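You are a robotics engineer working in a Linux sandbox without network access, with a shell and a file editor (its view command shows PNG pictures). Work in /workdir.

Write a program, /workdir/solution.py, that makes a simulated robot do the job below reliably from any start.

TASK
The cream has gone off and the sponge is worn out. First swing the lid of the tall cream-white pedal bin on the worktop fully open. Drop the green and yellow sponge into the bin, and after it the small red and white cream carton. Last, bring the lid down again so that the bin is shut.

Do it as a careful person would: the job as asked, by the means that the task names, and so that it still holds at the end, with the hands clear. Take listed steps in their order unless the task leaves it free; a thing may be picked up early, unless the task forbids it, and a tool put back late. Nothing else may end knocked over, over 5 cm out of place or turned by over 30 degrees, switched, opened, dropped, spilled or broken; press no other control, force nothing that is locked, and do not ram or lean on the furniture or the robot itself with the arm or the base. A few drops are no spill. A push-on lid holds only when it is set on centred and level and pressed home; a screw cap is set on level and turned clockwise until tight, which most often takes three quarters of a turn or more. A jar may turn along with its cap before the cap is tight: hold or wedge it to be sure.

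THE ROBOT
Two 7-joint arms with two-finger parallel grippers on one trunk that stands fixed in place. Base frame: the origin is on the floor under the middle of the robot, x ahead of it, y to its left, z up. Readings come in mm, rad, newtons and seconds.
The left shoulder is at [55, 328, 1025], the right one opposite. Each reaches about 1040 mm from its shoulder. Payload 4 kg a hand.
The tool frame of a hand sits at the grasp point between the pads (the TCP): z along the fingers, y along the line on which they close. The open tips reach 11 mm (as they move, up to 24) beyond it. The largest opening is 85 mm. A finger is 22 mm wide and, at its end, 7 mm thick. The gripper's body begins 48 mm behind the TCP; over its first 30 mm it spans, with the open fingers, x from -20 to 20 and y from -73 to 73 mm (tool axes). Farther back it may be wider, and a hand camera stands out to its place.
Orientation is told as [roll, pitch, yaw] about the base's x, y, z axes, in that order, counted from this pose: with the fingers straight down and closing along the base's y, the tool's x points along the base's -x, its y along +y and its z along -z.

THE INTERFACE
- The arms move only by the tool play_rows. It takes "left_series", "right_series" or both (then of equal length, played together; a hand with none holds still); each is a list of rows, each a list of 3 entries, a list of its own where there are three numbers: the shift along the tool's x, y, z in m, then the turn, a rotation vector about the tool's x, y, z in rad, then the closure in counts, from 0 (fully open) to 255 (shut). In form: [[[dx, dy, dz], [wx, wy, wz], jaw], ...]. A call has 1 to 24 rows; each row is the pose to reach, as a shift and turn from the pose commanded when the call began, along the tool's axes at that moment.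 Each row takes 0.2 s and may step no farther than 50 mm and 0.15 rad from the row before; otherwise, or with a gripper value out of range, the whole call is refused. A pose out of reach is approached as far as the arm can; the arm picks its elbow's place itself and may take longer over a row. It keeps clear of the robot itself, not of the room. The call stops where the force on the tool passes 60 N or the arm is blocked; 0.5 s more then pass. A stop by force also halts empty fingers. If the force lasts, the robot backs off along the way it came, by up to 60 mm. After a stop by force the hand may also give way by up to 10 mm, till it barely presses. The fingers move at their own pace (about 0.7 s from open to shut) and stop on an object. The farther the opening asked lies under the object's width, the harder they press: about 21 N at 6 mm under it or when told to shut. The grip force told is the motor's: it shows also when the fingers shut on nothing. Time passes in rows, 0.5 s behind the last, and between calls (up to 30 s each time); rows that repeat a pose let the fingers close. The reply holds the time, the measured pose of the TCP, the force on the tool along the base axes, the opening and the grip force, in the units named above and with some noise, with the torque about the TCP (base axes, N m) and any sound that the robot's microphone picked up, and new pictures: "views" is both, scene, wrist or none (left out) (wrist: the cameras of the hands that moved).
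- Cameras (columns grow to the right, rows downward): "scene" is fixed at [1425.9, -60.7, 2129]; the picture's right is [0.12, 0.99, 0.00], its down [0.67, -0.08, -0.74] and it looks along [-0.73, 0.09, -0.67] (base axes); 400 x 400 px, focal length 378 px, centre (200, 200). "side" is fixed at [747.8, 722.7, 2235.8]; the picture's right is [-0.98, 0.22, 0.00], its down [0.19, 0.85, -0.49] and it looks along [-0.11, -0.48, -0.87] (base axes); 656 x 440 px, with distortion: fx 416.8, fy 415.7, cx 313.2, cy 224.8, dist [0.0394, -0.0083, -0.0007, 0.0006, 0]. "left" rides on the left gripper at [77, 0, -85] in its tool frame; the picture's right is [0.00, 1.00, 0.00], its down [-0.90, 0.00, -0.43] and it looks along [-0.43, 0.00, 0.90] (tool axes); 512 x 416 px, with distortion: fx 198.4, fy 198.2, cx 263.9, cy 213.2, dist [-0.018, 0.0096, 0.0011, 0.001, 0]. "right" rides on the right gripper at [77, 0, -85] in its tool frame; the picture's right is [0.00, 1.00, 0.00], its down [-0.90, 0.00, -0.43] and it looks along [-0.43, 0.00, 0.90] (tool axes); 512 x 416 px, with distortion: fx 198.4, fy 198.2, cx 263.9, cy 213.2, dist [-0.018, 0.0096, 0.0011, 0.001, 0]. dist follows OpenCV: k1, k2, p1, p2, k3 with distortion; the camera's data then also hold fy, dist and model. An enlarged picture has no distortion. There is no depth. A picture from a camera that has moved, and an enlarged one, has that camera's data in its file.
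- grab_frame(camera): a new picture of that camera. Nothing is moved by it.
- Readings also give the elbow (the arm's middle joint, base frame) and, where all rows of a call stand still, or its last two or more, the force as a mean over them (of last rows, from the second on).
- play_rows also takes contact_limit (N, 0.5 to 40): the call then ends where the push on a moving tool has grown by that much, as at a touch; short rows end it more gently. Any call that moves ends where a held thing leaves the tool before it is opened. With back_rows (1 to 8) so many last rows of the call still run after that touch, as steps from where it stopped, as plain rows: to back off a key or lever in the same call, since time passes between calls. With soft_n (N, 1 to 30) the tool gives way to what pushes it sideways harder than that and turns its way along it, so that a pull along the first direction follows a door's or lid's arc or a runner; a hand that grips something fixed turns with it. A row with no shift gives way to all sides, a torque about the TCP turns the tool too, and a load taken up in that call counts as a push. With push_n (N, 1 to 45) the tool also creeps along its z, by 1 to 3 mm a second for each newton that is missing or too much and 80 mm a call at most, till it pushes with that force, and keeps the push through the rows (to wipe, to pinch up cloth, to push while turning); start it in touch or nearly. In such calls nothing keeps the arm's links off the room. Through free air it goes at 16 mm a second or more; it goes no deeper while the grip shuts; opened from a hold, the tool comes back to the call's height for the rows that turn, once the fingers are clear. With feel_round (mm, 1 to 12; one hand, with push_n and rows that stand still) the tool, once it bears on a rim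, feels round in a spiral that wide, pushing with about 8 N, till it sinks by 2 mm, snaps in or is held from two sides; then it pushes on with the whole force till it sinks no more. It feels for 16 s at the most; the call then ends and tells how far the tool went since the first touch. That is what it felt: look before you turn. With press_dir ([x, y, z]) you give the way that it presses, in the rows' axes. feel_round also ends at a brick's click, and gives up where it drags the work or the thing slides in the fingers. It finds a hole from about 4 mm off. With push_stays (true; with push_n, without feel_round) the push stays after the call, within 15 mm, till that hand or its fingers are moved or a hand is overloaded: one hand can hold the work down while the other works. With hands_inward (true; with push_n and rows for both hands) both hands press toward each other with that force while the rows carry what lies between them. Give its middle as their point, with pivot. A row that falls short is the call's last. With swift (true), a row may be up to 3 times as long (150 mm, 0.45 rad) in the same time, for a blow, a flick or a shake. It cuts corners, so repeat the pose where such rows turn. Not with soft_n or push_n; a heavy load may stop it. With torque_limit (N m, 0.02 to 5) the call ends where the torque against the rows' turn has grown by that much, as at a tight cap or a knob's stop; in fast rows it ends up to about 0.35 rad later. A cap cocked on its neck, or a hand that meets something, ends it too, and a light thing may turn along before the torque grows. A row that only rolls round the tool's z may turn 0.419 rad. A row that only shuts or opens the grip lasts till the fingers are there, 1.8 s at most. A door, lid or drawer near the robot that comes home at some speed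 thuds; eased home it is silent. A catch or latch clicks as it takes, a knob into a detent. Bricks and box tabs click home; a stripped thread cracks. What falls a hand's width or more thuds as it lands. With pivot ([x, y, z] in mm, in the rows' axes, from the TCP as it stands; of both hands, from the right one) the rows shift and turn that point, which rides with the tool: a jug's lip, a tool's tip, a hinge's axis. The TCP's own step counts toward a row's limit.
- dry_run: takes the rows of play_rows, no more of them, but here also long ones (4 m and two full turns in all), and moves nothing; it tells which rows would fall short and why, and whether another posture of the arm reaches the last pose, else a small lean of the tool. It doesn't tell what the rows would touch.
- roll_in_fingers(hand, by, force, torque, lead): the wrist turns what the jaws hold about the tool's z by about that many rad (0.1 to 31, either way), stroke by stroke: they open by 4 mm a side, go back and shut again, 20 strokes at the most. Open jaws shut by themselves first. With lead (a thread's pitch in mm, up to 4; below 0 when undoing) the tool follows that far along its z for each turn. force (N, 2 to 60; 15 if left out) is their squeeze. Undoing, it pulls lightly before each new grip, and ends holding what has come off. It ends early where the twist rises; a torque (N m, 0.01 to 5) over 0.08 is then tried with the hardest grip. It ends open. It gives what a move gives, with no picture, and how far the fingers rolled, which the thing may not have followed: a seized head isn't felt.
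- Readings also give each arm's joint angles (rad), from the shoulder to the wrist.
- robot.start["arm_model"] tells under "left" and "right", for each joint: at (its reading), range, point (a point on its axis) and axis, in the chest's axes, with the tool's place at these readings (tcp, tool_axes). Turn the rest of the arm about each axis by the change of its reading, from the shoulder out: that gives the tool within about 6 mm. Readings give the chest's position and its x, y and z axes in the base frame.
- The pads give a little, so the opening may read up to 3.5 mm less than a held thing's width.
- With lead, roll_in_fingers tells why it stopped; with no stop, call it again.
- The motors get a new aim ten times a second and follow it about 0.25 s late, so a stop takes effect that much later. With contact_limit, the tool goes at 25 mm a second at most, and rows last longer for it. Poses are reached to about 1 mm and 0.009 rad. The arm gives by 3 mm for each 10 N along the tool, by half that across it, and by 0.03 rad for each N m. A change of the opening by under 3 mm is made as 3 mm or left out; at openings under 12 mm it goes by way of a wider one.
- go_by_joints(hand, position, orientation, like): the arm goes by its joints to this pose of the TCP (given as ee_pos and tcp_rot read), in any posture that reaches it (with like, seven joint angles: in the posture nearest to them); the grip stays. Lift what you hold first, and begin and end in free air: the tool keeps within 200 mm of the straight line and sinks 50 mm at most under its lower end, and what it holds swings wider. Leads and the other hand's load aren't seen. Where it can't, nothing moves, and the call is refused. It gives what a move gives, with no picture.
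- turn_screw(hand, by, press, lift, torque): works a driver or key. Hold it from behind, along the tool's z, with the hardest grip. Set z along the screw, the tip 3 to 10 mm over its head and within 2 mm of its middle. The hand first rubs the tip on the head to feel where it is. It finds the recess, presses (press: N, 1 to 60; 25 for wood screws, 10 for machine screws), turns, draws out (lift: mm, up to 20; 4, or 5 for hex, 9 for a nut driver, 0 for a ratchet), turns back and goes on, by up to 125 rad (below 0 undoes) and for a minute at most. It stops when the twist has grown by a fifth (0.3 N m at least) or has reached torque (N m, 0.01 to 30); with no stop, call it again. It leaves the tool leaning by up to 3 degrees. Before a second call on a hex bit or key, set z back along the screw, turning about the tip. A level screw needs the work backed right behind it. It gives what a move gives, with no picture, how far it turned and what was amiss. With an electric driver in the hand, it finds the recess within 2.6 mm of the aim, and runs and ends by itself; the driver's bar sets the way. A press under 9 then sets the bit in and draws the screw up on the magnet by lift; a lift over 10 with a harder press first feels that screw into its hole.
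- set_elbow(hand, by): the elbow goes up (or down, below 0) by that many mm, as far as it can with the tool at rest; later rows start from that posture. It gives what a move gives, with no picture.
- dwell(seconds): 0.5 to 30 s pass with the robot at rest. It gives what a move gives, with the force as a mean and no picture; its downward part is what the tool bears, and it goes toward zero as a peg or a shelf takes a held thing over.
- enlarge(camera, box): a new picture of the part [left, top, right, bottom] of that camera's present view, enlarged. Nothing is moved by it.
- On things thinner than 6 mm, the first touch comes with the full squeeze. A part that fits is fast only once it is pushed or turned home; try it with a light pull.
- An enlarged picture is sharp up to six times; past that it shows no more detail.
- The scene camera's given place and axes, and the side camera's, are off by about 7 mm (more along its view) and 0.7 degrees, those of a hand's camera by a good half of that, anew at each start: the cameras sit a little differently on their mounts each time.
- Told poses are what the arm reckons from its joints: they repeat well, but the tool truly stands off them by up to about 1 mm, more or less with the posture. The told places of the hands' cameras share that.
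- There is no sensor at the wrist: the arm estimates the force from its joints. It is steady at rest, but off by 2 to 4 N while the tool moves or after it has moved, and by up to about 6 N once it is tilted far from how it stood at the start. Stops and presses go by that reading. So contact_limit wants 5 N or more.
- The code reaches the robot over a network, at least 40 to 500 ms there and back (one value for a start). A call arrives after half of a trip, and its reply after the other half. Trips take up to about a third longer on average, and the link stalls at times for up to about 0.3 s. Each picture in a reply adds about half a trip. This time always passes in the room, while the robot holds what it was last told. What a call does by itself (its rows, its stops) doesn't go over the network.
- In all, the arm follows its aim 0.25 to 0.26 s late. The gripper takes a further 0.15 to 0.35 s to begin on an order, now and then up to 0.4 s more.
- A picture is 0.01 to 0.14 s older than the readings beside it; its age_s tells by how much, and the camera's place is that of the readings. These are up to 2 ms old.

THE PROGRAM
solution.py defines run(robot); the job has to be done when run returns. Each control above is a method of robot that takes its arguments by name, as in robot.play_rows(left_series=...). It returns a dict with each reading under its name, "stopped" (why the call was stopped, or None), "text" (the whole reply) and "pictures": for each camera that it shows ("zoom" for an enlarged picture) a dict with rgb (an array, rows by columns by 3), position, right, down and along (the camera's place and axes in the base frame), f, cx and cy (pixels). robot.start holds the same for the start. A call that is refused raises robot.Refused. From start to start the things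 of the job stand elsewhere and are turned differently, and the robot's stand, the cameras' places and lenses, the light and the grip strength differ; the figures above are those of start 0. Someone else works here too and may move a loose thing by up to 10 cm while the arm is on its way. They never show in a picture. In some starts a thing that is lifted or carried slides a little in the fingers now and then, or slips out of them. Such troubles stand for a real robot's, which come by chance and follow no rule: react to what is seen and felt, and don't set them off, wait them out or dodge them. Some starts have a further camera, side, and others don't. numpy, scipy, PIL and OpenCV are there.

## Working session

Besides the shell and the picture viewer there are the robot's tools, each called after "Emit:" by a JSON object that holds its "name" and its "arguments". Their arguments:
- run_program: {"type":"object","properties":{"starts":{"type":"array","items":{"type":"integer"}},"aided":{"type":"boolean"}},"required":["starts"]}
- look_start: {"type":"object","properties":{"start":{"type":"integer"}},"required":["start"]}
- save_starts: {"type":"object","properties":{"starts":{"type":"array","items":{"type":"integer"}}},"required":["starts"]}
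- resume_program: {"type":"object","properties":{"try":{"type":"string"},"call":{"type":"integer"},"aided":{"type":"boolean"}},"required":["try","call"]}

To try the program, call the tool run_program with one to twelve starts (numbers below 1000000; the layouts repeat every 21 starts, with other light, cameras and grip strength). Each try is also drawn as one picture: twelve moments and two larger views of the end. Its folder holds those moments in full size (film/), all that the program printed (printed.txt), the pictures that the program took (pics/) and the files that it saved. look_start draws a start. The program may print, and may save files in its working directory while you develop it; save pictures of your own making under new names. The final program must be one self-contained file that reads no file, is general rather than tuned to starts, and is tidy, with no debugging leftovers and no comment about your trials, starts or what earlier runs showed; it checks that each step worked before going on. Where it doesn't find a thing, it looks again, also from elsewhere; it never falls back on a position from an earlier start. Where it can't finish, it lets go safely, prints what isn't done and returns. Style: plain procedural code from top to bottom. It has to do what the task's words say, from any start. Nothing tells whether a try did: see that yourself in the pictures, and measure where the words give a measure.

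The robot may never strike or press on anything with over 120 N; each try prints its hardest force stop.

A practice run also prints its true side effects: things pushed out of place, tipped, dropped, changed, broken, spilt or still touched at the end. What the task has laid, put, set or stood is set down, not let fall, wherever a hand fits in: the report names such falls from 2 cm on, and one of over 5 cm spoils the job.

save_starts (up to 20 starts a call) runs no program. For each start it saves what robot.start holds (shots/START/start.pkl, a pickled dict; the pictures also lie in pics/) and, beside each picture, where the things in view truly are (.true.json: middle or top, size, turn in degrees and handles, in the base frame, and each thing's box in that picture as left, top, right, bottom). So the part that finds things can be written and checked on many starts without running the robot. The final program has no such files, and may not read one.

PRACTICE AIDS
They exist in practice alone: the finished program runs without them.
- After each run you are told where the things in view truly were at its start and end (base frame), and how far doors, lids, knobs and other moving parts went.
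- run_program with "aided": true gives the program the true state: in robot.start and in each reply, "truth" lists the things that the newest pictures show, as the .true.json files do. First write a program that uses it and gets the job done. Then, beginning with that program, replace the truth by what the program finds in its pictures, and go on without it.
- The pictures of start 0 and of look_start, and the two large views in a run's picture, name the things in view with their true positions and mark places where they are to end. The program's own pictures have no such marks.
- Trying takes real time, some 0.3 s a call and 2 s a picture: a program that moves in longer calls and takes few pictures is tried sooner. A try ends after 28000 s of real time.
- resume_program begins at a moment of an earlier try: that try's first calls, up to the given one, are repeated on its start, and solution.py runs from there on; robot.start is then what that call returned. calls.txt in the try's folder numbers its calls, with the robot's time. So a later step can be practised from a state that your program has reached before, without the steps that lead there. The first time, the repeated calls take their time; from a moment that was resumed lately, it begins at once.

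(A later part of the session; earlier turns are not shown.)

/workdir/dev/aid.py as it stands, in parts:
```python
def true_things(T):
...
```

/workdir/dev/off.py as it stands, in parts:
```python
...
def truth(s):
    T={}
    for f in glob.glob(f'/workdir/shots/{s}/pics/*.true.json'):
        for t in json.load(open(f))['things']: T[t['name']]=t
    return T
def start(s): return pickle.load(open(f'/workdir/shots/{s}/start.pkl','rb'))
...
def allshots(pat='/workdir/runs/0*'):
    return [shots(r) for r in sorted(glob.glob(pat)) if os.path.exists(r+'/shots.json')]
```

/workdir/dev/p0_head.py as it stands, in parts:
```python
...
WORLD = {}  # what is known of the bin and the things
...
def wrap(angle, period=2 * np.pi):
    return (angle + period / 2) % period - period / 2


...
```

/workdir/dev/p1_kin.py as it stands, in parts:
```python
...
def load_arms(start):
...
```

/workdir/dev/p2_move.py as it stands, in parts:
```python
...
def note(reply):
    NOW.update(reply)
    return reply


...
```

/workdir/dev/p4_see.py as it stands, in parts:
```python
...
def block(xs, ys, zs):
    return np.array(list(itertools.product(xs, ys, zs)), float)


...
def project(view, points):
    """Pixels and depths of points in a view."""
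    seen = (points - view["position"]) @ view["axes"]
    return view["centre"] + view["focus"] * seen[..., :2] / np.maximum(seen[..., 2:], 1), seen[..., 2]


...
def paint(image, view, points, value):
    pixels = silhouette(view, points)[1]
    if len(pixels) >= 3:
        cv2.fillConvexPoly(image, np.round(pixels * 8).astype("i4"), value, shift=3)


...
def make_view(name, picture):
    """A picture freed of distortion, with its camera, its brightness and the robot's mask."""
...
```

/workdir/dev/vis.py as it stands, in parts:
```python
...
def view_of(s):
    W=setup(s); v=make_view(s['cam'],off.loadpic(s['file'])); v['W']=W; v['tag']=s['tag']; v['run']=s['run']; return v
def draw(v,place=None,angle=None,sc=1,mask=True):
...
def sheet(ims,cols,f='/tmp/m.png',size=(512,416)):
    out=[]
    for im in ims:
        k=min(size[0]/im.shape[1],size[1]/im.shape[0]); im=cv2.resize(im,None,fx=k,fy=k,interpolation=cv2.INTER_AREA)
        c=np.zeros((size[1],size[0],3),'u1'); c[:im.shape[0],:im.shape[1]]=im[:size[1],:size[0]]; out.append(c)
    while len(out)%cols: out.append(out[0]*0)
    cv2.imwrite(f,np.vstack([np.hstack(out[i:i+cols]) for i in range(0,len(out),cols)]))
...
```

```bash
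cd /workdir/dev && cat v7.py v8.py v6.py v5.py fake.py t6.py; ls ../runs | head -80; cat ../runs/008_start*/log.txt | head -80
```

```text
exec(open('vis.py').read())
A=off.allshots('/workdir/runs/00[678]*')
rng=np.random.default_rng(1)
whole=np.vstack([DRUMS[1], DOME + HINGE_Z * UP])
def tabpos(pl,an):
    m,ax=lid_frame(pl,an); return m+ax@[135,0,2],ax
def err(pl,an,W):
    p,_=tabpos(pl,an); q,ax=tabpos(W['bin'],W['lid']); return '%4.0f%3.0f%3.0f'%tuple((p-q)@ax)
def shs(s): return ' '+' '.join('%2.0f'%(a*100) for a in s)
for S in A:
    FIX={}
    def get(*tags): return [remount(view_of(s),FIX.get(s['cam'],np.zeros(6))) for s in S if s['tag'] in tags]
    V=get('survey_zoom','survey'); W=V[0]['W']
    pl=np.append(W['bin'][:2]+rng.uniform(-45,45,2),0.)
    sh=block(range(-70,71,7),range(-70,71,7),[0])
    pl+=sh[sum(contrast(v,[(whole+pl*[1,1,0],True,False)],10,sh) for v in V).argmax()]
    pl,_,fx,_=fit_bin(V,pl,0.0,[30,30,1e-3,1e-4],True)
    U=[remount(v,fx[v['name']]) for v in V]
    ys=np.radians(np.arange(0,360,3))
    sc=np.array([sum(contrast(v,bin_parts([*pl[:2],y],0.0,v['position']),3)[0] for v in U) for y in ys])
    pl[2]=ys[sc.argmax()]; second=sc[np.abs(wrap(ys-pl[2]))>.4].max()
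    pl,_,FIX,sh=fit_bin(V,pl,0.0,[10,10,.05,1e-4]); out=['m%3.0f'%(sc.max()-second)+err(pl,0.,W)+shs(sh)]
    F=get('prefork1')[-1:]; p1,_,_,sh=fit_bin(F,pl,0.0,[4,4,.015,1e-4]); out.append(err(p1,0.,F[0]['W'])+shs(sh))
    out[-1]+=' bad'+shs([fit_bin(F,pl+d,0.0,[4,4,.015,1e-4])[3][0] for d in ([40,0,0],[0,40,0],[-40,0,0],[0,-40,0])])
    if get('postfork1'):
        P=get('postfork1')[-1:]; p2,an,_,sh=fit_bin(P,pl,LID_OPEN,[2,2,.01,.03]); out.append('%.1f'%(np.degrees(an-P[0]['W']['lid']))+shs(sh))
    if get('prefork0'):
        F=get('prefork0')[-1:]
        p2,an,_,sh=fit_bin(F,pl,LID_OPEN,[4,4,.015,.02]); out.append(err(p2,an,F[0]['W'])+shs(sh))
        out[-1]+=' bad'+shs([fit_bin(F,pl+d,LID_OPEN,[4,4,.015,.02])[3][0] for d in ([40,0,0],[0,40,0],[-40,0,0],[0,-40,0])])
    print(V[0]['run'][2:].replace('start','').ljust(4),'|'.join(out))
exec(open('vis.py').read())
ims=[]
for r,tag in (('006_start0','prefork1'),('007_start12','prefork1'),('008_start25','prefork1'),('006_start2','survey_open_zoom'),('008_start32','survey_open_zoom'),('008_start31','prefork0')):
    S=off.shots('/workdir/runs/'+r)
    V=[view_of(s) for s in S if s['tag'] in('survey','survey_zoom',tag)]
    pl,an,_=fit_bin(V,V[0]['W']['bin'],V[-1]['lid'],(9,9,6,4,3,3)); v=V[-1]
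    ims.append(draw2(remount(v,LAST['fix'][v['name']]),pl,an,2,(136,130,392,338) if 'fork' in tag else None))
sheet(ims,3)
exec(open('vis.py').read())
A=off.allshots('/workdir/runs/00[678]*')
rng=np.random.default_rng(1)
whole=np.vstack([DRUMS[1], DOME + HINGE_Z * UP])
ims=[]
for S in A:
    V=[view_of(s) for s in S if s['tag'] in('survey_zoom','survey')]
    W=V[0]['W']; out=[]
    for sub in (V,V[:2],V[2:]):
        pl=np.append(W['bin'][:2]+rng.uniform(-45,45,2),0.); t=time.time()
        sh=block(range(-70,71,7),range(-70,71,7),[0])
        pl+=sh[sum(contrast(v,[(whole+pl*[1,1,0],True,False)],10,sh) for v in sub).argmax()]
        e0=np.linalg.norm(pl[:2]-W['bin'][:2])
        pl,_,_=fit_bin(sub,pl,0.0,plain=True)
        U=[remount(v,LAST['fix'][v['name']]) for v in sub]
        ys=np.radians(np.arange(0,360,3))
        sc=np.array([sum(contrast(v,bin_parts([*pl[:2],y],0.0,v['position']),3)[0] for v in U) for y in ys])
        sc-=sum(contrast(v,bin_parts(pl,0.0,v['position'],True),3)[0] for v in U)
        pl[2]=ys[sc.argmax()]; second=sc[np.abs(wrap(ys-pl[2]))>.4].max()
        pl,_,shr=fit_bin(sub,pl,0.0,(9,9,6,4,3,3))
        out.append('e0 %2.0f e %.1f yaw %5.1f top %3.0f 2nd %3.0f sh %.2f'%(e0,np.linalg.norm(pl[:2]-W['bin'][:2]),np.degrees(wrap(pl[2]-W['bin'][2])),sc.max(),second,(shr[:,0]/shr[:,1]).min()))
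        if (shr[:,0]/shr[:,1]).min()<.5:
            v=sub[(shr[:,0]/shr[:,1]).argmin()//2*2+1]; ims.append(draw(remount(v,LAST['fix'][v['name']]),pl,0.))
    print(V[0]['run'],' | '.join(out))
if ims: sheet(ims[:6],3)
exec(open('vis.py').read())
res={}
for n in range(40):
    st=off.start(n); load_arms(st); note(st); WORLD.update(bin=None,lid=0.)
    W=true_things(off.truth(n%21))
    V={k:make_view(k,p) for k,p in st['pictures'].items()}
    for nm,ks in (('all',list(V)),('noside',['scene','left','right']),('scene',['scene']),('wrists',['left','right'])):
        LAST.clear(); t=time.time(); c=bin_candidates([V[k] for k in ks]); t=time.time()-t
        e=[np.linalg.norm(x-W['bin'][:2]) for x in c]
        res.setdefault(nm,[]).append('%d:%d(%d/%d)'%(n,e[0],LAST['sc'][0],LAST['sc'][1]))
for k in res: print(k,' '.join(res[k]))
print(t)
# kinematic stand-in for the robot
import sys,time,copy
for f in ('p0_head','p1_kin','p2_move','p3_plan','aid'): exec(open(f+'.py').read())
import off
class Refused(Exception): pass
class Fake:
    Refused=Refused
    def __init__(s,n,seed):
        s.start=off.start(n); load_arms(s.start); s.rng=np.random.default_rng(seed)
        s.T=copy.deepcopy(off.truth(n)); s.start['truth']=list(s.T.values())
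        if seed:
            W=true_things(s.T)
            for nm in ('sponge','single cream carton'):
                t=s.T[nm]
                while 1:
                    d=np.array([*s.rng.uniform(-70,70,2),0])
                    if np.linalg.norm((np.array(t['centre'])+d)[:2]-W['bin'][:2])>205: break
                a=s.rng.uniform(-.7,.7); c=np.array(t['centre'])
                if nm=='sponge': t['corners']=[(turn(UP*a)@(np.array(k)-c)+c+d).tolist() for k in t['corners']]
                else: t['yaw']+=np.degrees(a)
                t['centre']=(c+d).tolist()
        s.q={h:np.array(s.start[h+'_joint angles']) for h in HANDS}; s.w={h:85. for h in HANDS}; s.t=0; s.n=0
    def reply(s):
        r={'t':s.t,'stopped':None,'text':'','truth':list(s.T.values()),'pictures':{}}; s.n+=1
        for h in HANDS:
            p,R=pose_of(h,s.q[h])
            r.update({h+'_ee_pos':p,h+'_tcp_rot':Rotation.from_matrix(R@TOOL_DOWN).as_euler('xyz'),h+'_joint angles':s.q[h].copy(),h+'_gripper_width':s.w[h],h+'_gripper_force':0,h+'_contact_force':[0,0,0],h+'_elbow':[0,0,0]})
        return r
    def play_rows(s,left_series=None,right_series=None,**k):
        for h,rows in (('left',left_series),('right',right_series)):
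            if rows:
                p,R=pose_of(h,s.q[h])
                path=[(p+R@np.array(d)*1000,R@turn(w)) for d,w,_ in rows]
                s.q[h]=follow(h,s.q[h][None],stack_paths([path]))[0][0,-1]; s.w[h]=85*(1-rows[-1][2]/255); s.t+=.2*len(rows)+1.2
        return s.reply()
    def go_by_joints(s,hand,position,orientation,like):
        if s.rng.random()<0.05: raise Refused('no')
        s.q[hand]=np.array(like); s.t+=3; return s.reply()
    def dwell(s,seconds): return s.reply()
    def grab_frame(s,camera): return s.reply()
exec(open('fake.py').read()); exec(open('m_aided.py').read())
import pickle
seed=int(sys.argv[1])
_fr=find_route
CNT=[0]
def find_route(hand,goal,barred,**how):
    r=_fr(hand,goal,barred,**how)
    if r is None:
        CNT[0]+=1
        pickle.dump((n,hand,goal,barred,dict(NOW),dict(WORLD)),open(f'cases/{seed}_{n}_{CNT[0]}.pkl','wb'))
    return r
for n in map(int,sys.argv[2:]) if sys.argv[2:] else range(21):
    t=time.time(); R=Fake(n,seed); TRUE.clear()
    try: run(R)
    except Exception as e:
        print('EXC',repr(e))
    print(n,'sim %.0f calls %d real %.0f'%(R.t,R.n,time.time()-t),flush=True)
003_start1
003_start18
004_start1
005_start0
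006_start0
006_start1
006_start2
006_start3
007_start12
007_start3
007_start4
007_start6
007_start8
007_start9
008_start25
008_start28
008_start31
008_start32
008_start35
008_start38
cams ['scene', 'right', 'left', 'side']
raised left 5.4 [ 329.2  334.3 1350.1] [-1.23 -0.46 -0.29  1.29 -0.61  1.82 -2.51] F [0.4, -0.1, 1.5] w 85.1 0.1 None []
raised right 5.4 [ 329.7 -335.  1350.2] [-1.33 -0.47 -0.31  1.29 -0.67  1.86 -2.45] F [1.5, 2.0, -1.0] w 85.1 0.0 None []
view left 22.6 [ 430.4  271.5 1363. ] [-0.18 -0.24  0.32  1.57 -0.95  1.42  1.22] F [-0.2, -1.2, 2.3] w 85.1 0.1 None []
view right 44.1 [ 449.2 -239.3 1363.4] [ 0.63 -0.31  0.73  1.55 -0.7   1.19  1.03] F [-1.2, 1.3, 0.3] w 85.1 0.0 None []
left {'side': 1, 'swing': array([0., 0.]), 'tilt': np.float64(0.0)} [ 0.97  0.51 -0.23  1.54  1.87  1.25 -0.5 ]
pre left 58.3 [ 576.3 -111.8 1251. ] [ 0.97  0.51 -0.23  1.55  1.88  1.24 -0.5 ] F [-2.5, -1.4, 2.4] w 26.4 0.1 None []
in True left 62.2 [ 646.3 -113.5 1251.3] [ 0.88  0.58 -0.2   1.41  1.91  1.11 -0.46] F [-2.2, -0.8, 1.2] w 26.4 0.1 None []
arc True left 71.3 [ 653.4  141.3 1514.5] [ 0.38  0.07 -0.2   1.27  1.23  0.58 -1.1 ] F [-2.1, -1.7, 1.6] w 26.4 0.1 None []
end True left 75.1 [ 654.9  179.6 1513.7] [ 0.31  0.03 -0.15  1.32  1.14  0.48 -1.18] F [-1.3, -1.6, 1.5] w 26.4 0.0 None []
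out True left 77.0 [ 585.2  182.3 1512.8] [ 0.33 -0.12 -0.19  1.46  1.16  0.55 -1.23] F [-1.2, -2.2, 2.0] w 26.4 0.1 None []
lid 94.0 [688.   25.   -1.6]
hover left 90.7 [ 592.9  315.1 1099.4] [ 0.32  0.59  0.65  0.95 -0.34  1.7  -0.86] F [0.9, 1.0, 0.3] w 84.8 0.1 None []
down True left 96.0 [593.7 314.6 927.2] [ 0.36  0.67  0.59  1.38 -0.38  1.2  -0.8 ] F [0.6, 0.4, 1.9] w 84.8 0.0 None []
grip left 97.8 [593.9 314.4 929.6] [ 0.36  0.67  0.59  1.38 -0.38  1.2  -0.79] F [1.0, 0.1, 5.1] w 40.3 9.2 None []
lift True left 99.2 [592.9 315.4 974.9] [ 0.37  0.63  0.63  1.3  -0.36  1.32 -0.81] F [1.8, 1.7, 0.7] w 40.9 6.8 None []
carried True left 107.7 [ 677.8   23.8 1338.2] [ 0.71  0.44 -0.07  0.85  0.82  1.15 -0.91] F [-1.5, -0.5, 2.2] w 40.9 7.8 None []
drop left 110.3 [ 677.8   24.  1338.3] [ 0.71  0.44 -0.07  0.85  0.82  1.15 -0.91] F [-1.2, -0.5, 2.3] w 84.8 0.0 None ['heard: thud']
hover right 121.6 [ 474.5 -446.8 1113. ] [-0.04  0.14  0.44  1.54 -0.26  1.31  0.9 ] F [-2.0, 2.6, 2.5] w 85.1 0.0 None []
down True right 126.7 [ 501.6 -435.1 1002. ] [-0.04  0.26  0.4   1.76 -0.34  0.98  0.97] F [-0.3, 1.6, 0.6] w 85.1 0.1 None []
grip right 128.8 [ 501.7 -435.1 1002.5] [-0.04  0.26  0.4   1.76 -0.35  0.99  0.97] F [0.4, 1.5, 0.9] w 55.1 20.5 None []
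lift True right 130.3 [ 502.4 -435.1 1051.9] [-0.03  0.22  0.4   1.64 -0.3   1.13  0.91] F [0.1, 1.0, -4.8] w 55.1 20.6 None []
carried True right 137.6 [ 664.6   12.  1366.2] [ 0.44  0.31 -0.13  0.95  0.09  0.83 -0.05] F [0.6, 1.3, -3.6] w 55.1 20.6 None []
drop right 140.0 [ 664.9   13.2 1366.7] [ 0.44  0.31 -0.13  0.95  0.09  0.83 -0.05] F [0.0, 1.2, -1.8] w 84.8 0.0 None ['heard: thud']
left {'side': 1, 'swing': array([0.  , 0.35]), 'tilt': np.float64(0.0)} [-0.08  0.17 -0.88  0.73  0.79  1.22 -0.55]
pre left 151.4 [ 593.6  176.6 1545.3] [-0.17  0.19 -1.04  0.72  0.87  1.24 -0.58] F [-1.3, -0.4, 2.7] w 26.1 0.1 None []
in True left 155.3 [ 658.6  171.  1520.8] [-0.06  0.31 -0.98  0.68  0.96  1.18 -0.59] F [-1.2, 0.0, 2.6] w 26.1 0.0 None []
arc True left 165.1 [ 644.7 -112.9 1282.9] [ 0.71  0.61 -0.53  1.32  1.96  1.25 -0.41] F [-0.5, -1.7, 0.1] w 26.4 0.6 None []
end True left 168.5 [ 644.7 -114.5 1250.7] [ 0.7   0.64 -0.52  1.4   2.03  1.26 -0.41] F [-1.2, -1.6, 2.2] w 26.1 0.0 None []
out True left 171.0 [ 574.9 -113.1 1250. ] [ 0.78  0.56 -0.55  1.54  1.97  1.37 -0.45] F [-1.8, -1.5, 2.2] w 26.1 0.1 None []
lid -0.0 [687.   25.   -1.6]
cams ['scene', 'right', 'left', 'side']
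raised left 5.8 [ 328.4  333.8 1349.6] [-1.23 -0.46 -0.3   1.29 -0.61  1.82 -2.51] F [-1.9, 1.8, -2.9] w 85.2 0.1 None []
raised right 5.8 [ 329.  -334.2 1350.4] [-1.33 -0.47 -0.3   1.29 -0.67  1.86 -2.45] F [-0.2, -1.5, -0.6] w 85.2 0.1 None []
view left 26.1 [ 455.8  295.7 1363.5] [-0.38 -0.18  0.21  1.53 -1.01  1.44  1.26] F [0.3, 2.6, -3.0] w 85.2 0.0 None []
view right 52.0 [ 499.5 -214.1 1363.7] [-1.15 -0.06 -0.73  1.42 -1.08  1.44  1.27] F [-1.4, -1.2, -2.3] w 85.2 0.1 None []
left {'side': -1, 'swing': array([0.44, 0.  ]), 'tilt': np.float64(0.0)} [-1.19  0.85 -1.62  1.93  0.43 -0.22 -1.14]
pre left 71.4 [ 659.2  253.9 1251.1] [-1.19  0.86 -1.63  1.93  0.38 -0.21 -1.09] F [-1.2, 2.7, -2.8] w 25.9 0.1 None []
in True left 76.1 [ 717.4  214.5 1251.1] [-0.96  0.84 -1.48  1.78  0.34 -0.24 -1.07] F [-1.6, 3.5, -2.6] w 25.9 0.1 None []
arc True left 86.0 [ 669.3  -45.8 1516. ] [ 0.54  0.41 -0.57  0.84  1.45  0.9  -1.11] F [-1.5, 4.3, -3.4] w 25.9 0.0 None []
end True left 90.1 [ 664.1  -84.  1512.5] [ 0.65  0.48 -0.53  0.78  1.53  0.94 -1.01] F [-2.5, 4.1, -3.0] w 25.9 0.1 None []
out True left 92.3 [ 594.2  -73.2 1514.4] [ 0.67  0.34 -0.56  0.98  1.58  1.02 -1.13] F [-1.8, 3.3, -2.3] w 25.9 0.0 None []
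lid 94.0 [725.    62.     1.42]
hover left 108.2 [ 600.8  518.8 1100.4] [-0.52  0.48 -0.18  1.09 -0.07  1.36  0.61] F [-1.3, 0.8, -0.5] w 85.2 0.1 None []
down True left 115.9 [645.6 508.  927.3] [-0.46  0.67 -0.16  1.34 -0.04  0.92  0.59] F [-0.7, 0.4, -0.1] w 85.2 0.0 None []
grip left 119.4 [646.6 508.5 930.8] [-0.47  0.67 -0.17  1.33 -0.05  0.93  0.6 ] F [-2.0, 0.8, 3.9] w 39.1 8.9 None []
lift True left 121.1 [645.4 508.5 975.1] [-0.46  0.63 -0.16  1.24 -0.04  1.06  0.58] F [-2.2, 1.0, -1.0] w 39.1 8.1 None []
carried True left 126.9 [ 715.9   65.4 1335.2] [ 0.2   0.34 -0.31  1.03  0.22  0.75 -0.13] F [-1.6, 2.2, -2.6] w 38.9 7.8 None []
drop left 129.4 [ 715.5   65.5 1335.4] [ 0.19  0.34 -0.32  1.03  0.22  0.74 -0.13] F [-1.9, 1.8, -3.5] w 85.2 0.1 None ['heard: thud']
hover right 139.1 [ 501.8 -267.5 1113.4] [ 0.46  0.13  0.32  1.54  0.03  1.22 -0.26] F [0.1, 0.7, -0.7] w 85.2 0.0 None []
down True right 146.3 [ 531.2 -271.4 1002.1] [ 0.4   0.27  0.31  1.73 -0.03  0.9  -0.21] F [-1.0, 0.1, -1.1] w 85.2 0.0 None []
grip right 149.2 [ 531.1 -270.9 1002.5] [ 0.41  0.27  0.31  1.73 -0.03  0.9  -0.21] F [-0.9, -0.1, 1.1] w 55.2 41.8 None []
lift True right 151.1 [ 530.4 -270.9 1051.2] [ 0.41  0.22  0.31  1.63 -0.01  1.04 -0.22] F [-0.6, -0.3, -4.7] w 55.2 41.5 None []
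carried True right 159.6 [ 691.9   60.9 1351.3] [ 0.66  0.53 -0.43  0.94  1.41  1.07 -1.26] F [-0.7, -2.7, -4.1] w 55.2 41.8 None []
drop right 162.6 [ 692.7   61.  1350.9] [ 0.66  0.54 -0.43  0.94  1.41  1.07 -1.26] F [-2.2, -2.4, -0.2] w 85.2 0.2 None ['heard: thud, thud']
left {'side': -1, 'swing': array([0.44, 0.  ]), 'tilt': np.float64(0.0)} [ 0.48  0.38 -0.91  1.    1.73  1.12 -1.15]
pre left 185.3 [ 595.   -64.4 1515.2] [ 0.46  0.39 -0.95  1.    1.76  1.14 -1.16] F [-1.5, 4.5, -3.2] w 26.4 0.0 None []
in True left 190.7 [ 664.3  -76.8 1514.7] [ 0.5   0.53 -0.91  0.79  1.77  1.05 -1.03] F [-1.3, 2.7, -3.2] w 26.4 0.1 None []
arc True left 200.4 [ 714.8  211.3 1283.5] [-0.94  0.58 -1.28  1.72  0.92 -0.25 -1.79] F [-0.9, 2.3, -4.3] w 26.4 0.0 None []
end True left 204.2 [ 716.2  215.2 1251.4] [-0.92  0.66 -1.24  1.78  0.87 -0.38 -1.76] F [0.7, 2.5, -2.2] w 26.4 0.0 None []
out True left 207.2 [ 658.5  253.6 1250.4] [-1.19  0.65 -1.4   1.93  0.99 -0.4  -1.85] F [-1.5, 3.5, -3.5] w 26.4 0.1 None []
lid -0.0 [724.    62.     1.41]
cams ['scene', 'right', 'left', 'side']
raised left 5.3 [ 328.4  334.6 1350. ] [-1.23 -0.46 -0.29  1.29 -0.61  1.82 -2.5 ] F [1.2, -1.3, -0.5] w 85.2 0.0 None []
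raised right 5.3 [ 329.3 -334.  1350.3] [-1.33 -0.48 -0.3   1.3  -0.67  1.85 -2.45] F [0.6, 0.3, -1.5] w 85.2 0.1 None []
view left 21.4 [ 386.6  279.6 1363.7] [ 0.01 -0.37  0.45  1.62 -0.83  1.38  1.13] F [1.7, -2.4, 0.1] w 85.2 0.0 None []
view right 42.6 [ 417.6 -230.6 1363.5] [ 0.09 -0.28  0.41  1.58 -0.89  1.36  1.17] F [1.8, -2.5, -0.5] w 85.2 0.0 None []
right {'side': -1, 'swing': array([ 0.  , -0.21]), 'tilt': np.float64(0.0)} [ 1.38  0.63  0.25  1.32  1.58  1.16 -0.4 ]
pre right 63.4 [ 541.8  181.2 1251.2] [ 1.37  0.63  0.23  1.33  1.6   1.16 -0.4 ] F [1.1, 0.0, -2.6] w 26.0 0.1 None []
in True right 67.0 [ 612.2  180.3 1251. ] [ 1.25  0.69  0.24  1.21  1.61  1.04 -0.37] F [0.8, -0.7, -2.5] w 26.0 0.1 None []
arc True right 76.0 [ 610.9  -75.2 1509.6] [ 1.03  0.09  0.27  1.47  1.8   0.76 -1.7 ] F [0.1, -1.4, -2.3] w 26.0 0.0 None []
end True right 79.7 [ 609.8 -113.6 1508.3] [ 1.    0.04  0.28  1.54  1.87  0.77 -1.91] F [0.7, -0.4, -1.7] w 26.0 0.2 None []
out True right 81.5 [ 541.1 -111.8 1493.9] [ 1.08 -0.07  0.16  1.68  1.86  0.96 -1.87] F [0.4, 0.0, -2.7] w 26.0 0.1 None []
lid 94.0 [650.    40.     1.57]
hover left 94.5 [ 559.1  392.6 1100. ] [ 0.03  0.29  0.35  1.38 -0.28  1.28  0.71] F [-0.4, 0.7, 0.3] w 85.2 0.1 None []
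down True left 99.5 [601.9 374.7 927.6] [ 0.01  0.52  0.27  1.62 -0.37  0.83  0.8 ] F [0.9, 1.2, -0.3] w 85.2 0.0 None []
grip left 101.6 [602.4 375.5 931.1] [ 0.01  0.51  0.27  1.62 -0.37  0.83  0.8 ] F [0.2, 2.2, 3.8] w 40.0 9.0 None []
lift True left 102.9 [600.5 375.3 975.3] [ 0.06  0.46  0.32  1.54 -0.34  0.96  0.75] F [1.8, 1.3, 1.1] w 39.6 7.3 None []
carried True left 107.8 [ 643.8   44.7 1332.5] [ 0.54  0.35  0.16  0.8  -0.09  1.21  0.04] F [0.3, -0.7, 0.9] w 39.6 7.5 None []
drop left 109.2 [ 643.6   44.6 1333. ] [ 0.53  0.35  0.16  0.8  -0.09  1.21  0.04] F [0.0, -1.3, 0.9] w 85.2 0.1 None ['heard: thud']
```

View /workdir/start0/pics/000_scene.png

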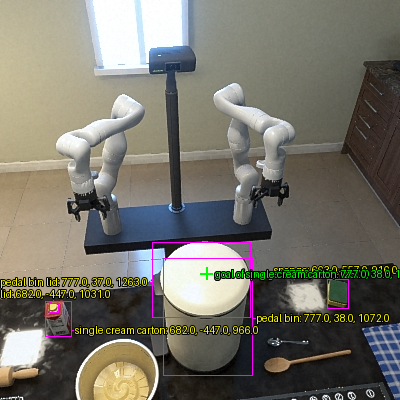

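```bash
cd /workdir/dev && export OMP_NUM_THREADS=1 OPENBLAS_NUM_THREADS=1 && cat > w1.py <<'EOF'
exec(open('vis.py').read())
A=off.allshots('/workdir/runs/00[678]*')
name=sys.argv[1]; tags=sys.argv[2].split(',')
ims=[]
for S in A:
    for s in S:
        if s['tag'] in tags:
            v=view_of(s); th=v['W'][name]
            px,d=project(v,th['centre']); k=85*v['focus'][0]/d
            M=np.array([[200/(2*k),0,-(px[0]-k)*200/(2*k)],[0,200/(2*k),-(px[1]-k)*200/(2*k)]])
            im=cv2.warpAffine(v['rgb'][:,:,::-1].copy(),M,(200,200),flags=cv2.INTER_CUBIC)
            cv2.putText(im,s['run'][-7:]+' '+s['cam'],(2,10),0,.35,(255,0,255),1)
            ims.append(im)
print(len(ims))
sheet(ims,8,size=(200,200))
EOF
python3 w1.py sponge sponge_hover_zoom,sponge_near && cp /tmp/m.png /tmp/m1.png && python3 w1.py carton carton_hover_zoom,carton_near
```

```text
31
30
```

View /tmp/m1.png

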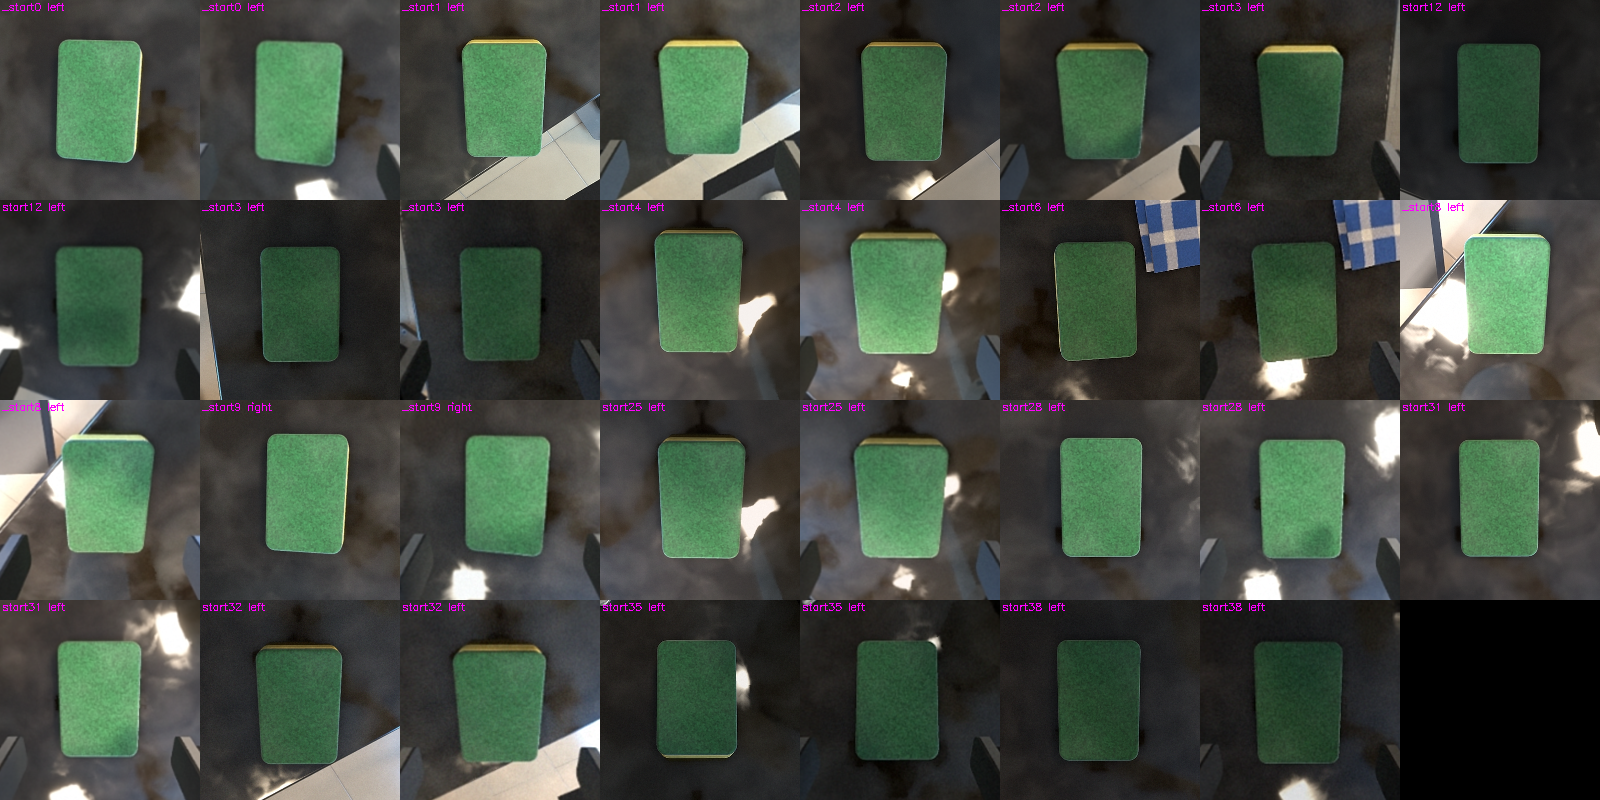

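View /tmp/m.png

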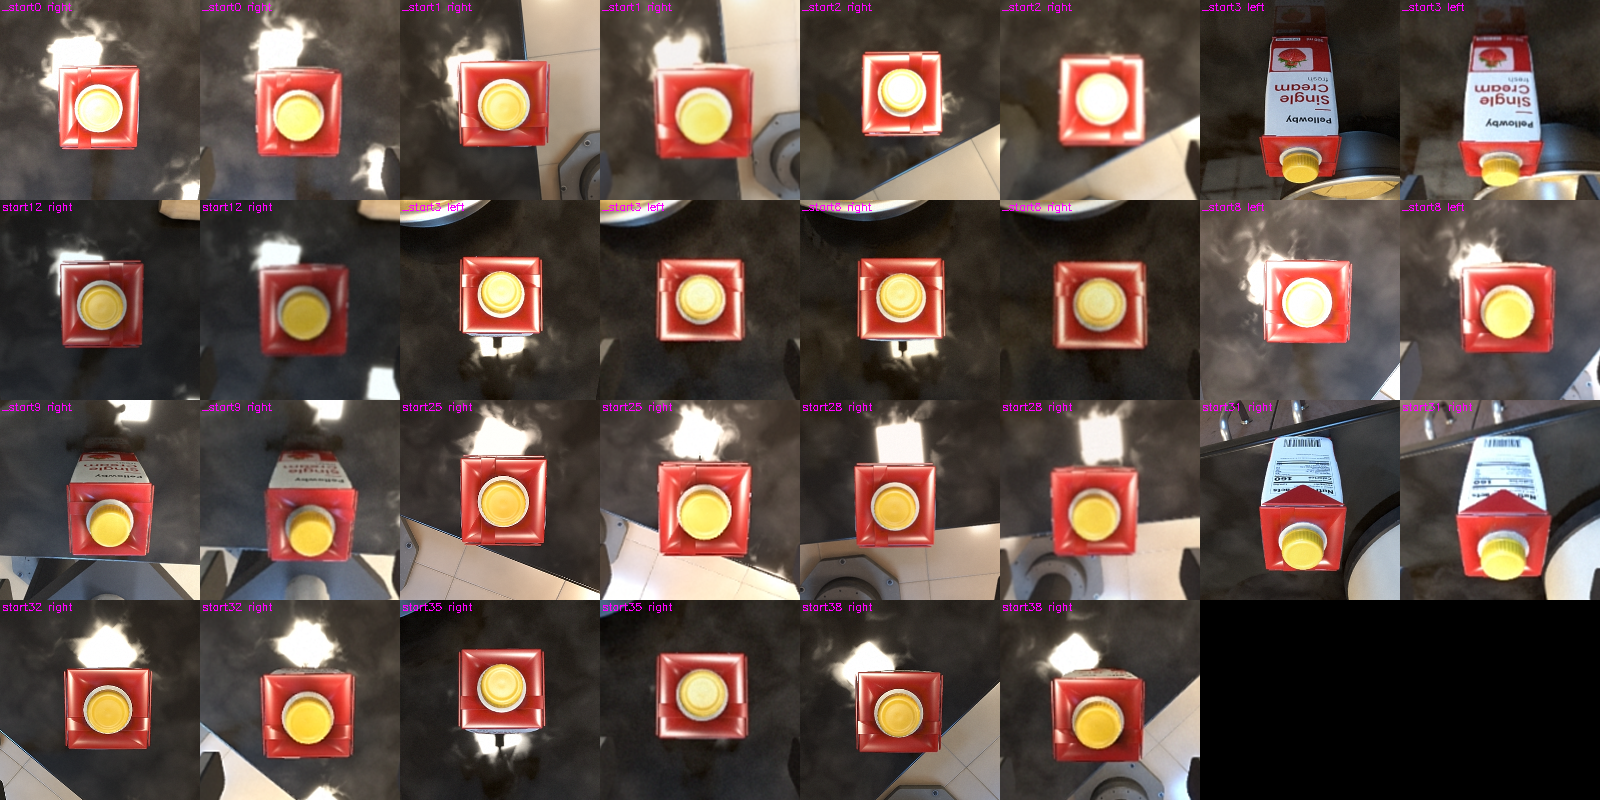

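```bash
cd /workdir/dev && export OMP_NUM_THREADS=1 OPENBLAS_NUM_THREADS=1 && cat > w2.py <<'EOF'
exec(open('vis.py').read())
A=off.allshots('/workdir/runs/00[678]*')
ims=[]
for S in A[::3][:4]:
    for s in S:
        if s['tag']=='opened':
            v=view_of(s); ims.append(draw(v))
print(len(ims))
sheet(ims,3)
EOF
python3 w2.py
```

```text
4
```

View /tmp/m.png

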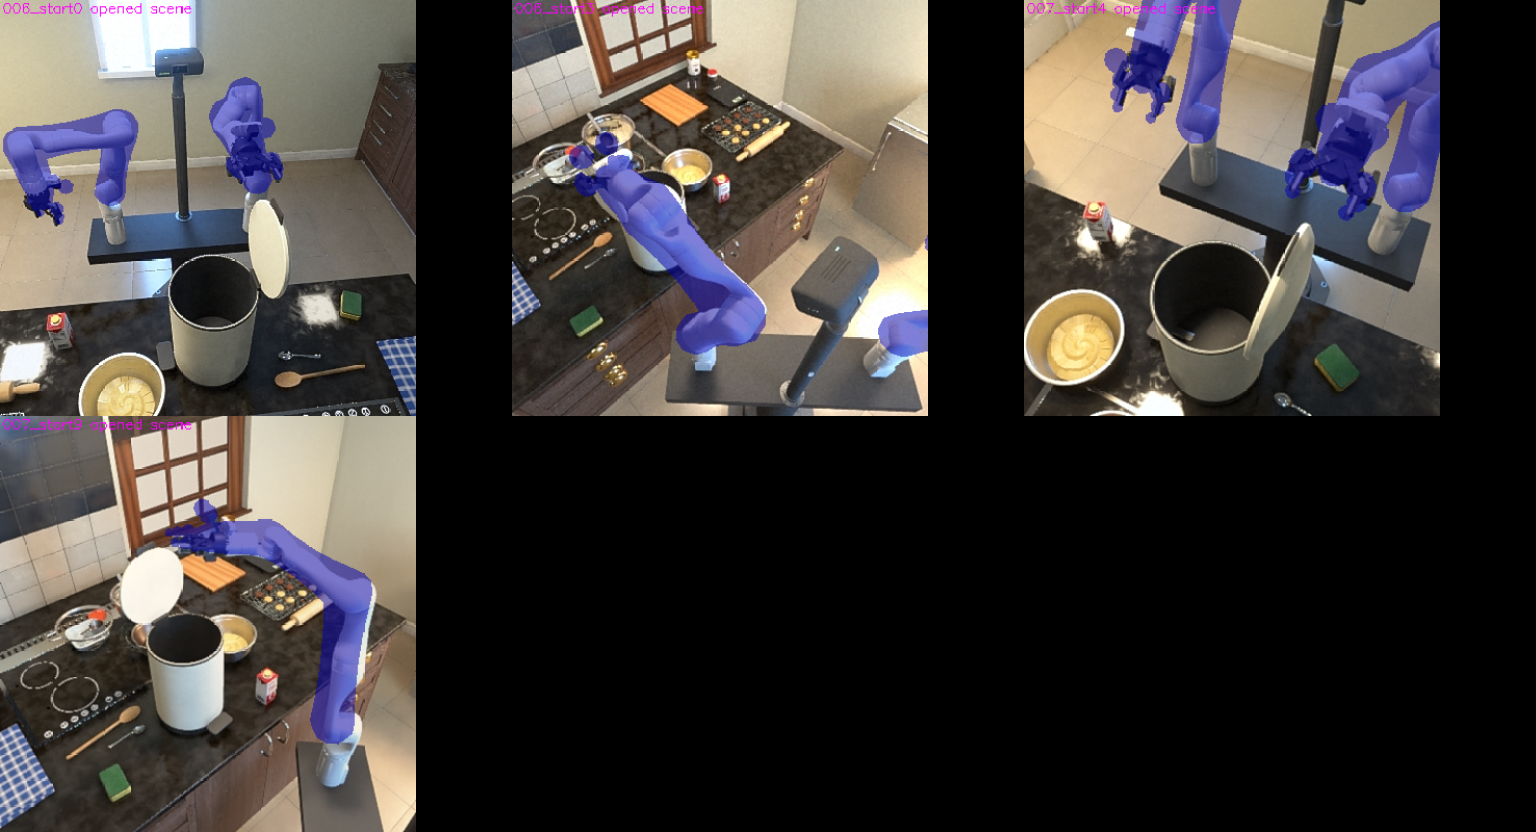

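```bash
cd /workdir/dev && export OMP_NUM_THREADS=1 OPENBLAS_NUM_THREADS=1 && cat > w3.py <<'EOF'
exec(open('vis.py').read())
import collections
A=off.allshots('/workdir/runs/00[678]*')
V=[]
for S in A:
    for s in S:
        if s['tag'] in('raised','opened','survey','sponge_hover','carton_hover'): V.append(view_of(s))
for n in range(40):
    st=off.start(n); load_arms(st); note(st); WORLD.update(bin=None,lid=0.)
    W=true_things(off.truth(n%21))
    for k,p in st['pictures'].items():
        v=make_view(k,p); v.update(W=W,tag='start',run=str(n)); V.append(v)
pickle.dump(V,open('/tmp/views.pkl','wb'))
print(len(V))
rows=collections.defaultdict(list)
for v in V:
    hsv=cv2.cvtColor(v['rgb'].astype('f4')/255,cv2.COLOR_RGB2HSV)
    H,Sa,Va=hsv[...,0],hsv[...,1],hsv[...,2]
    for name,hs in (('sponge',(90,180)),('carton',(-25,20))):
        if name not in v['W']: continue
        th=v['W'][name]; m=np.zeros(H.shape,'u1')
        s=th['size']/2
        paint(m,v,th['centre']+block((-s[0],s[0]),(-s[1],s[1]),(s[2]-9,s[2]))@th['axes'].T,1)
        m=(m>0)&(v['free']>.5)
        Hh=np.where(H>300,H-360,H)
        k=m&(Hh>hs[0])&(Hh<hs[1])&(Sa>.15)
        if m.sum()>60 and k.sum()>.15*m.sum():
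            rows[name].append([np.median(Hh[k]),np.median(Sa[k]),np.median(Va[k]),k.sum()/m.sum()])
for k,r in rows.items():
    print(k,len(r)); print(np.percentile(r,[0,2,10,50,90,98,100],axis=0))
EOF
python3 w3.py
```

```text
269
carton 176
[[-2.58  0.22  0.33  0.22]
 [ 0.21  0.41  0.47  0.23]
 [ 2.89  0.48  0.57  0.37]
 [ 5.42  0.58  0.74  0.58]
 [ 9.44  0.68  0.91  0.71]
 [11.41  0.74  0.95  0.75]
 [15.    0.77  0.96  0.94]]
sponge 193
[[ 98.49   0.21   0.2    0.37]
 [110.18   0.25   0.23   0.42]
 [117.74   0.29   0.28   0.6 ]
 [126.32   0.37   0.37   0.88]
 [136.48   0.42   0.56   0.99]
 [142.56   0.44   0.64   1.  ]
 [144.     0.47   0.73   1.  ]]
```

```bash
cd /workdir/dev && export OMP_NUM_THREADS=1 OPENBLAS_NUM_THREADS=1 && cat > p5_things.py <<'EOF'
# ---------------------------------------------------------------- finding the sponge and the carton

def ramp(value, low, high):
    return np.clip((value - low) / (high - low), 0, 1)


def colours(view):
    """How green, yellow, red and pale each pixel is, from 0 to 1."""
    smooth = cv2.GaussianBlur(view["rgb"].astype("f4") / 255, (0, 0), 0.6)
    hue, rich, bright = cv2.split(cv2.cvtColor(smooth, cv2.COLOR_RGB2HSV))

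    def near(middle, spread):
        return ramp(np.abs(wrap(hue - middle, 360)), spread + 5, spread - 5)

    return {"green": near(128, 38) * ramp(rich, 0.13, 0.25) * ramp(bright, 0.06, 0.14),
            "yellow": near(55, 20) * ramp(rich, 0.22, 0.4) * ramp(bright, 0.2, 0.35),
            "red": near(0, 18) * ramp(rich, 0.28, 0.45) * ramp(bright, 0.18, 0.33),
            "pale": ramp(rich, 0.45, 0.25) * ramp(bright, 0.3, 0.55)}
EOF
cat > w4.py <<'EOF'
exec(open('vis.py').read()); exec(open('p5_things.py').read())
V=pickle.load(open('/tmp/views.pkl','rb'))
rng=np.random.default_rng(int(sys.argv[1]))
ims=[]
for k in rng.choice(len(V),6,replace=False):
    v=V[k]; c=colours(v)
    m=c['green'][...,None]*[0,255,0]+c['yellow'][...,None]*[0,255,255]+c['red'][...,None]*[0,0,255]+c['pale'][...,None]*[90,90,90]
    ims+= [draw(v),np.clip(m,0,255).astype('u1')]
sheet(ims,4,size=(460,380))
EOF
python3 w4.py 0
```

```text
(no output)
```

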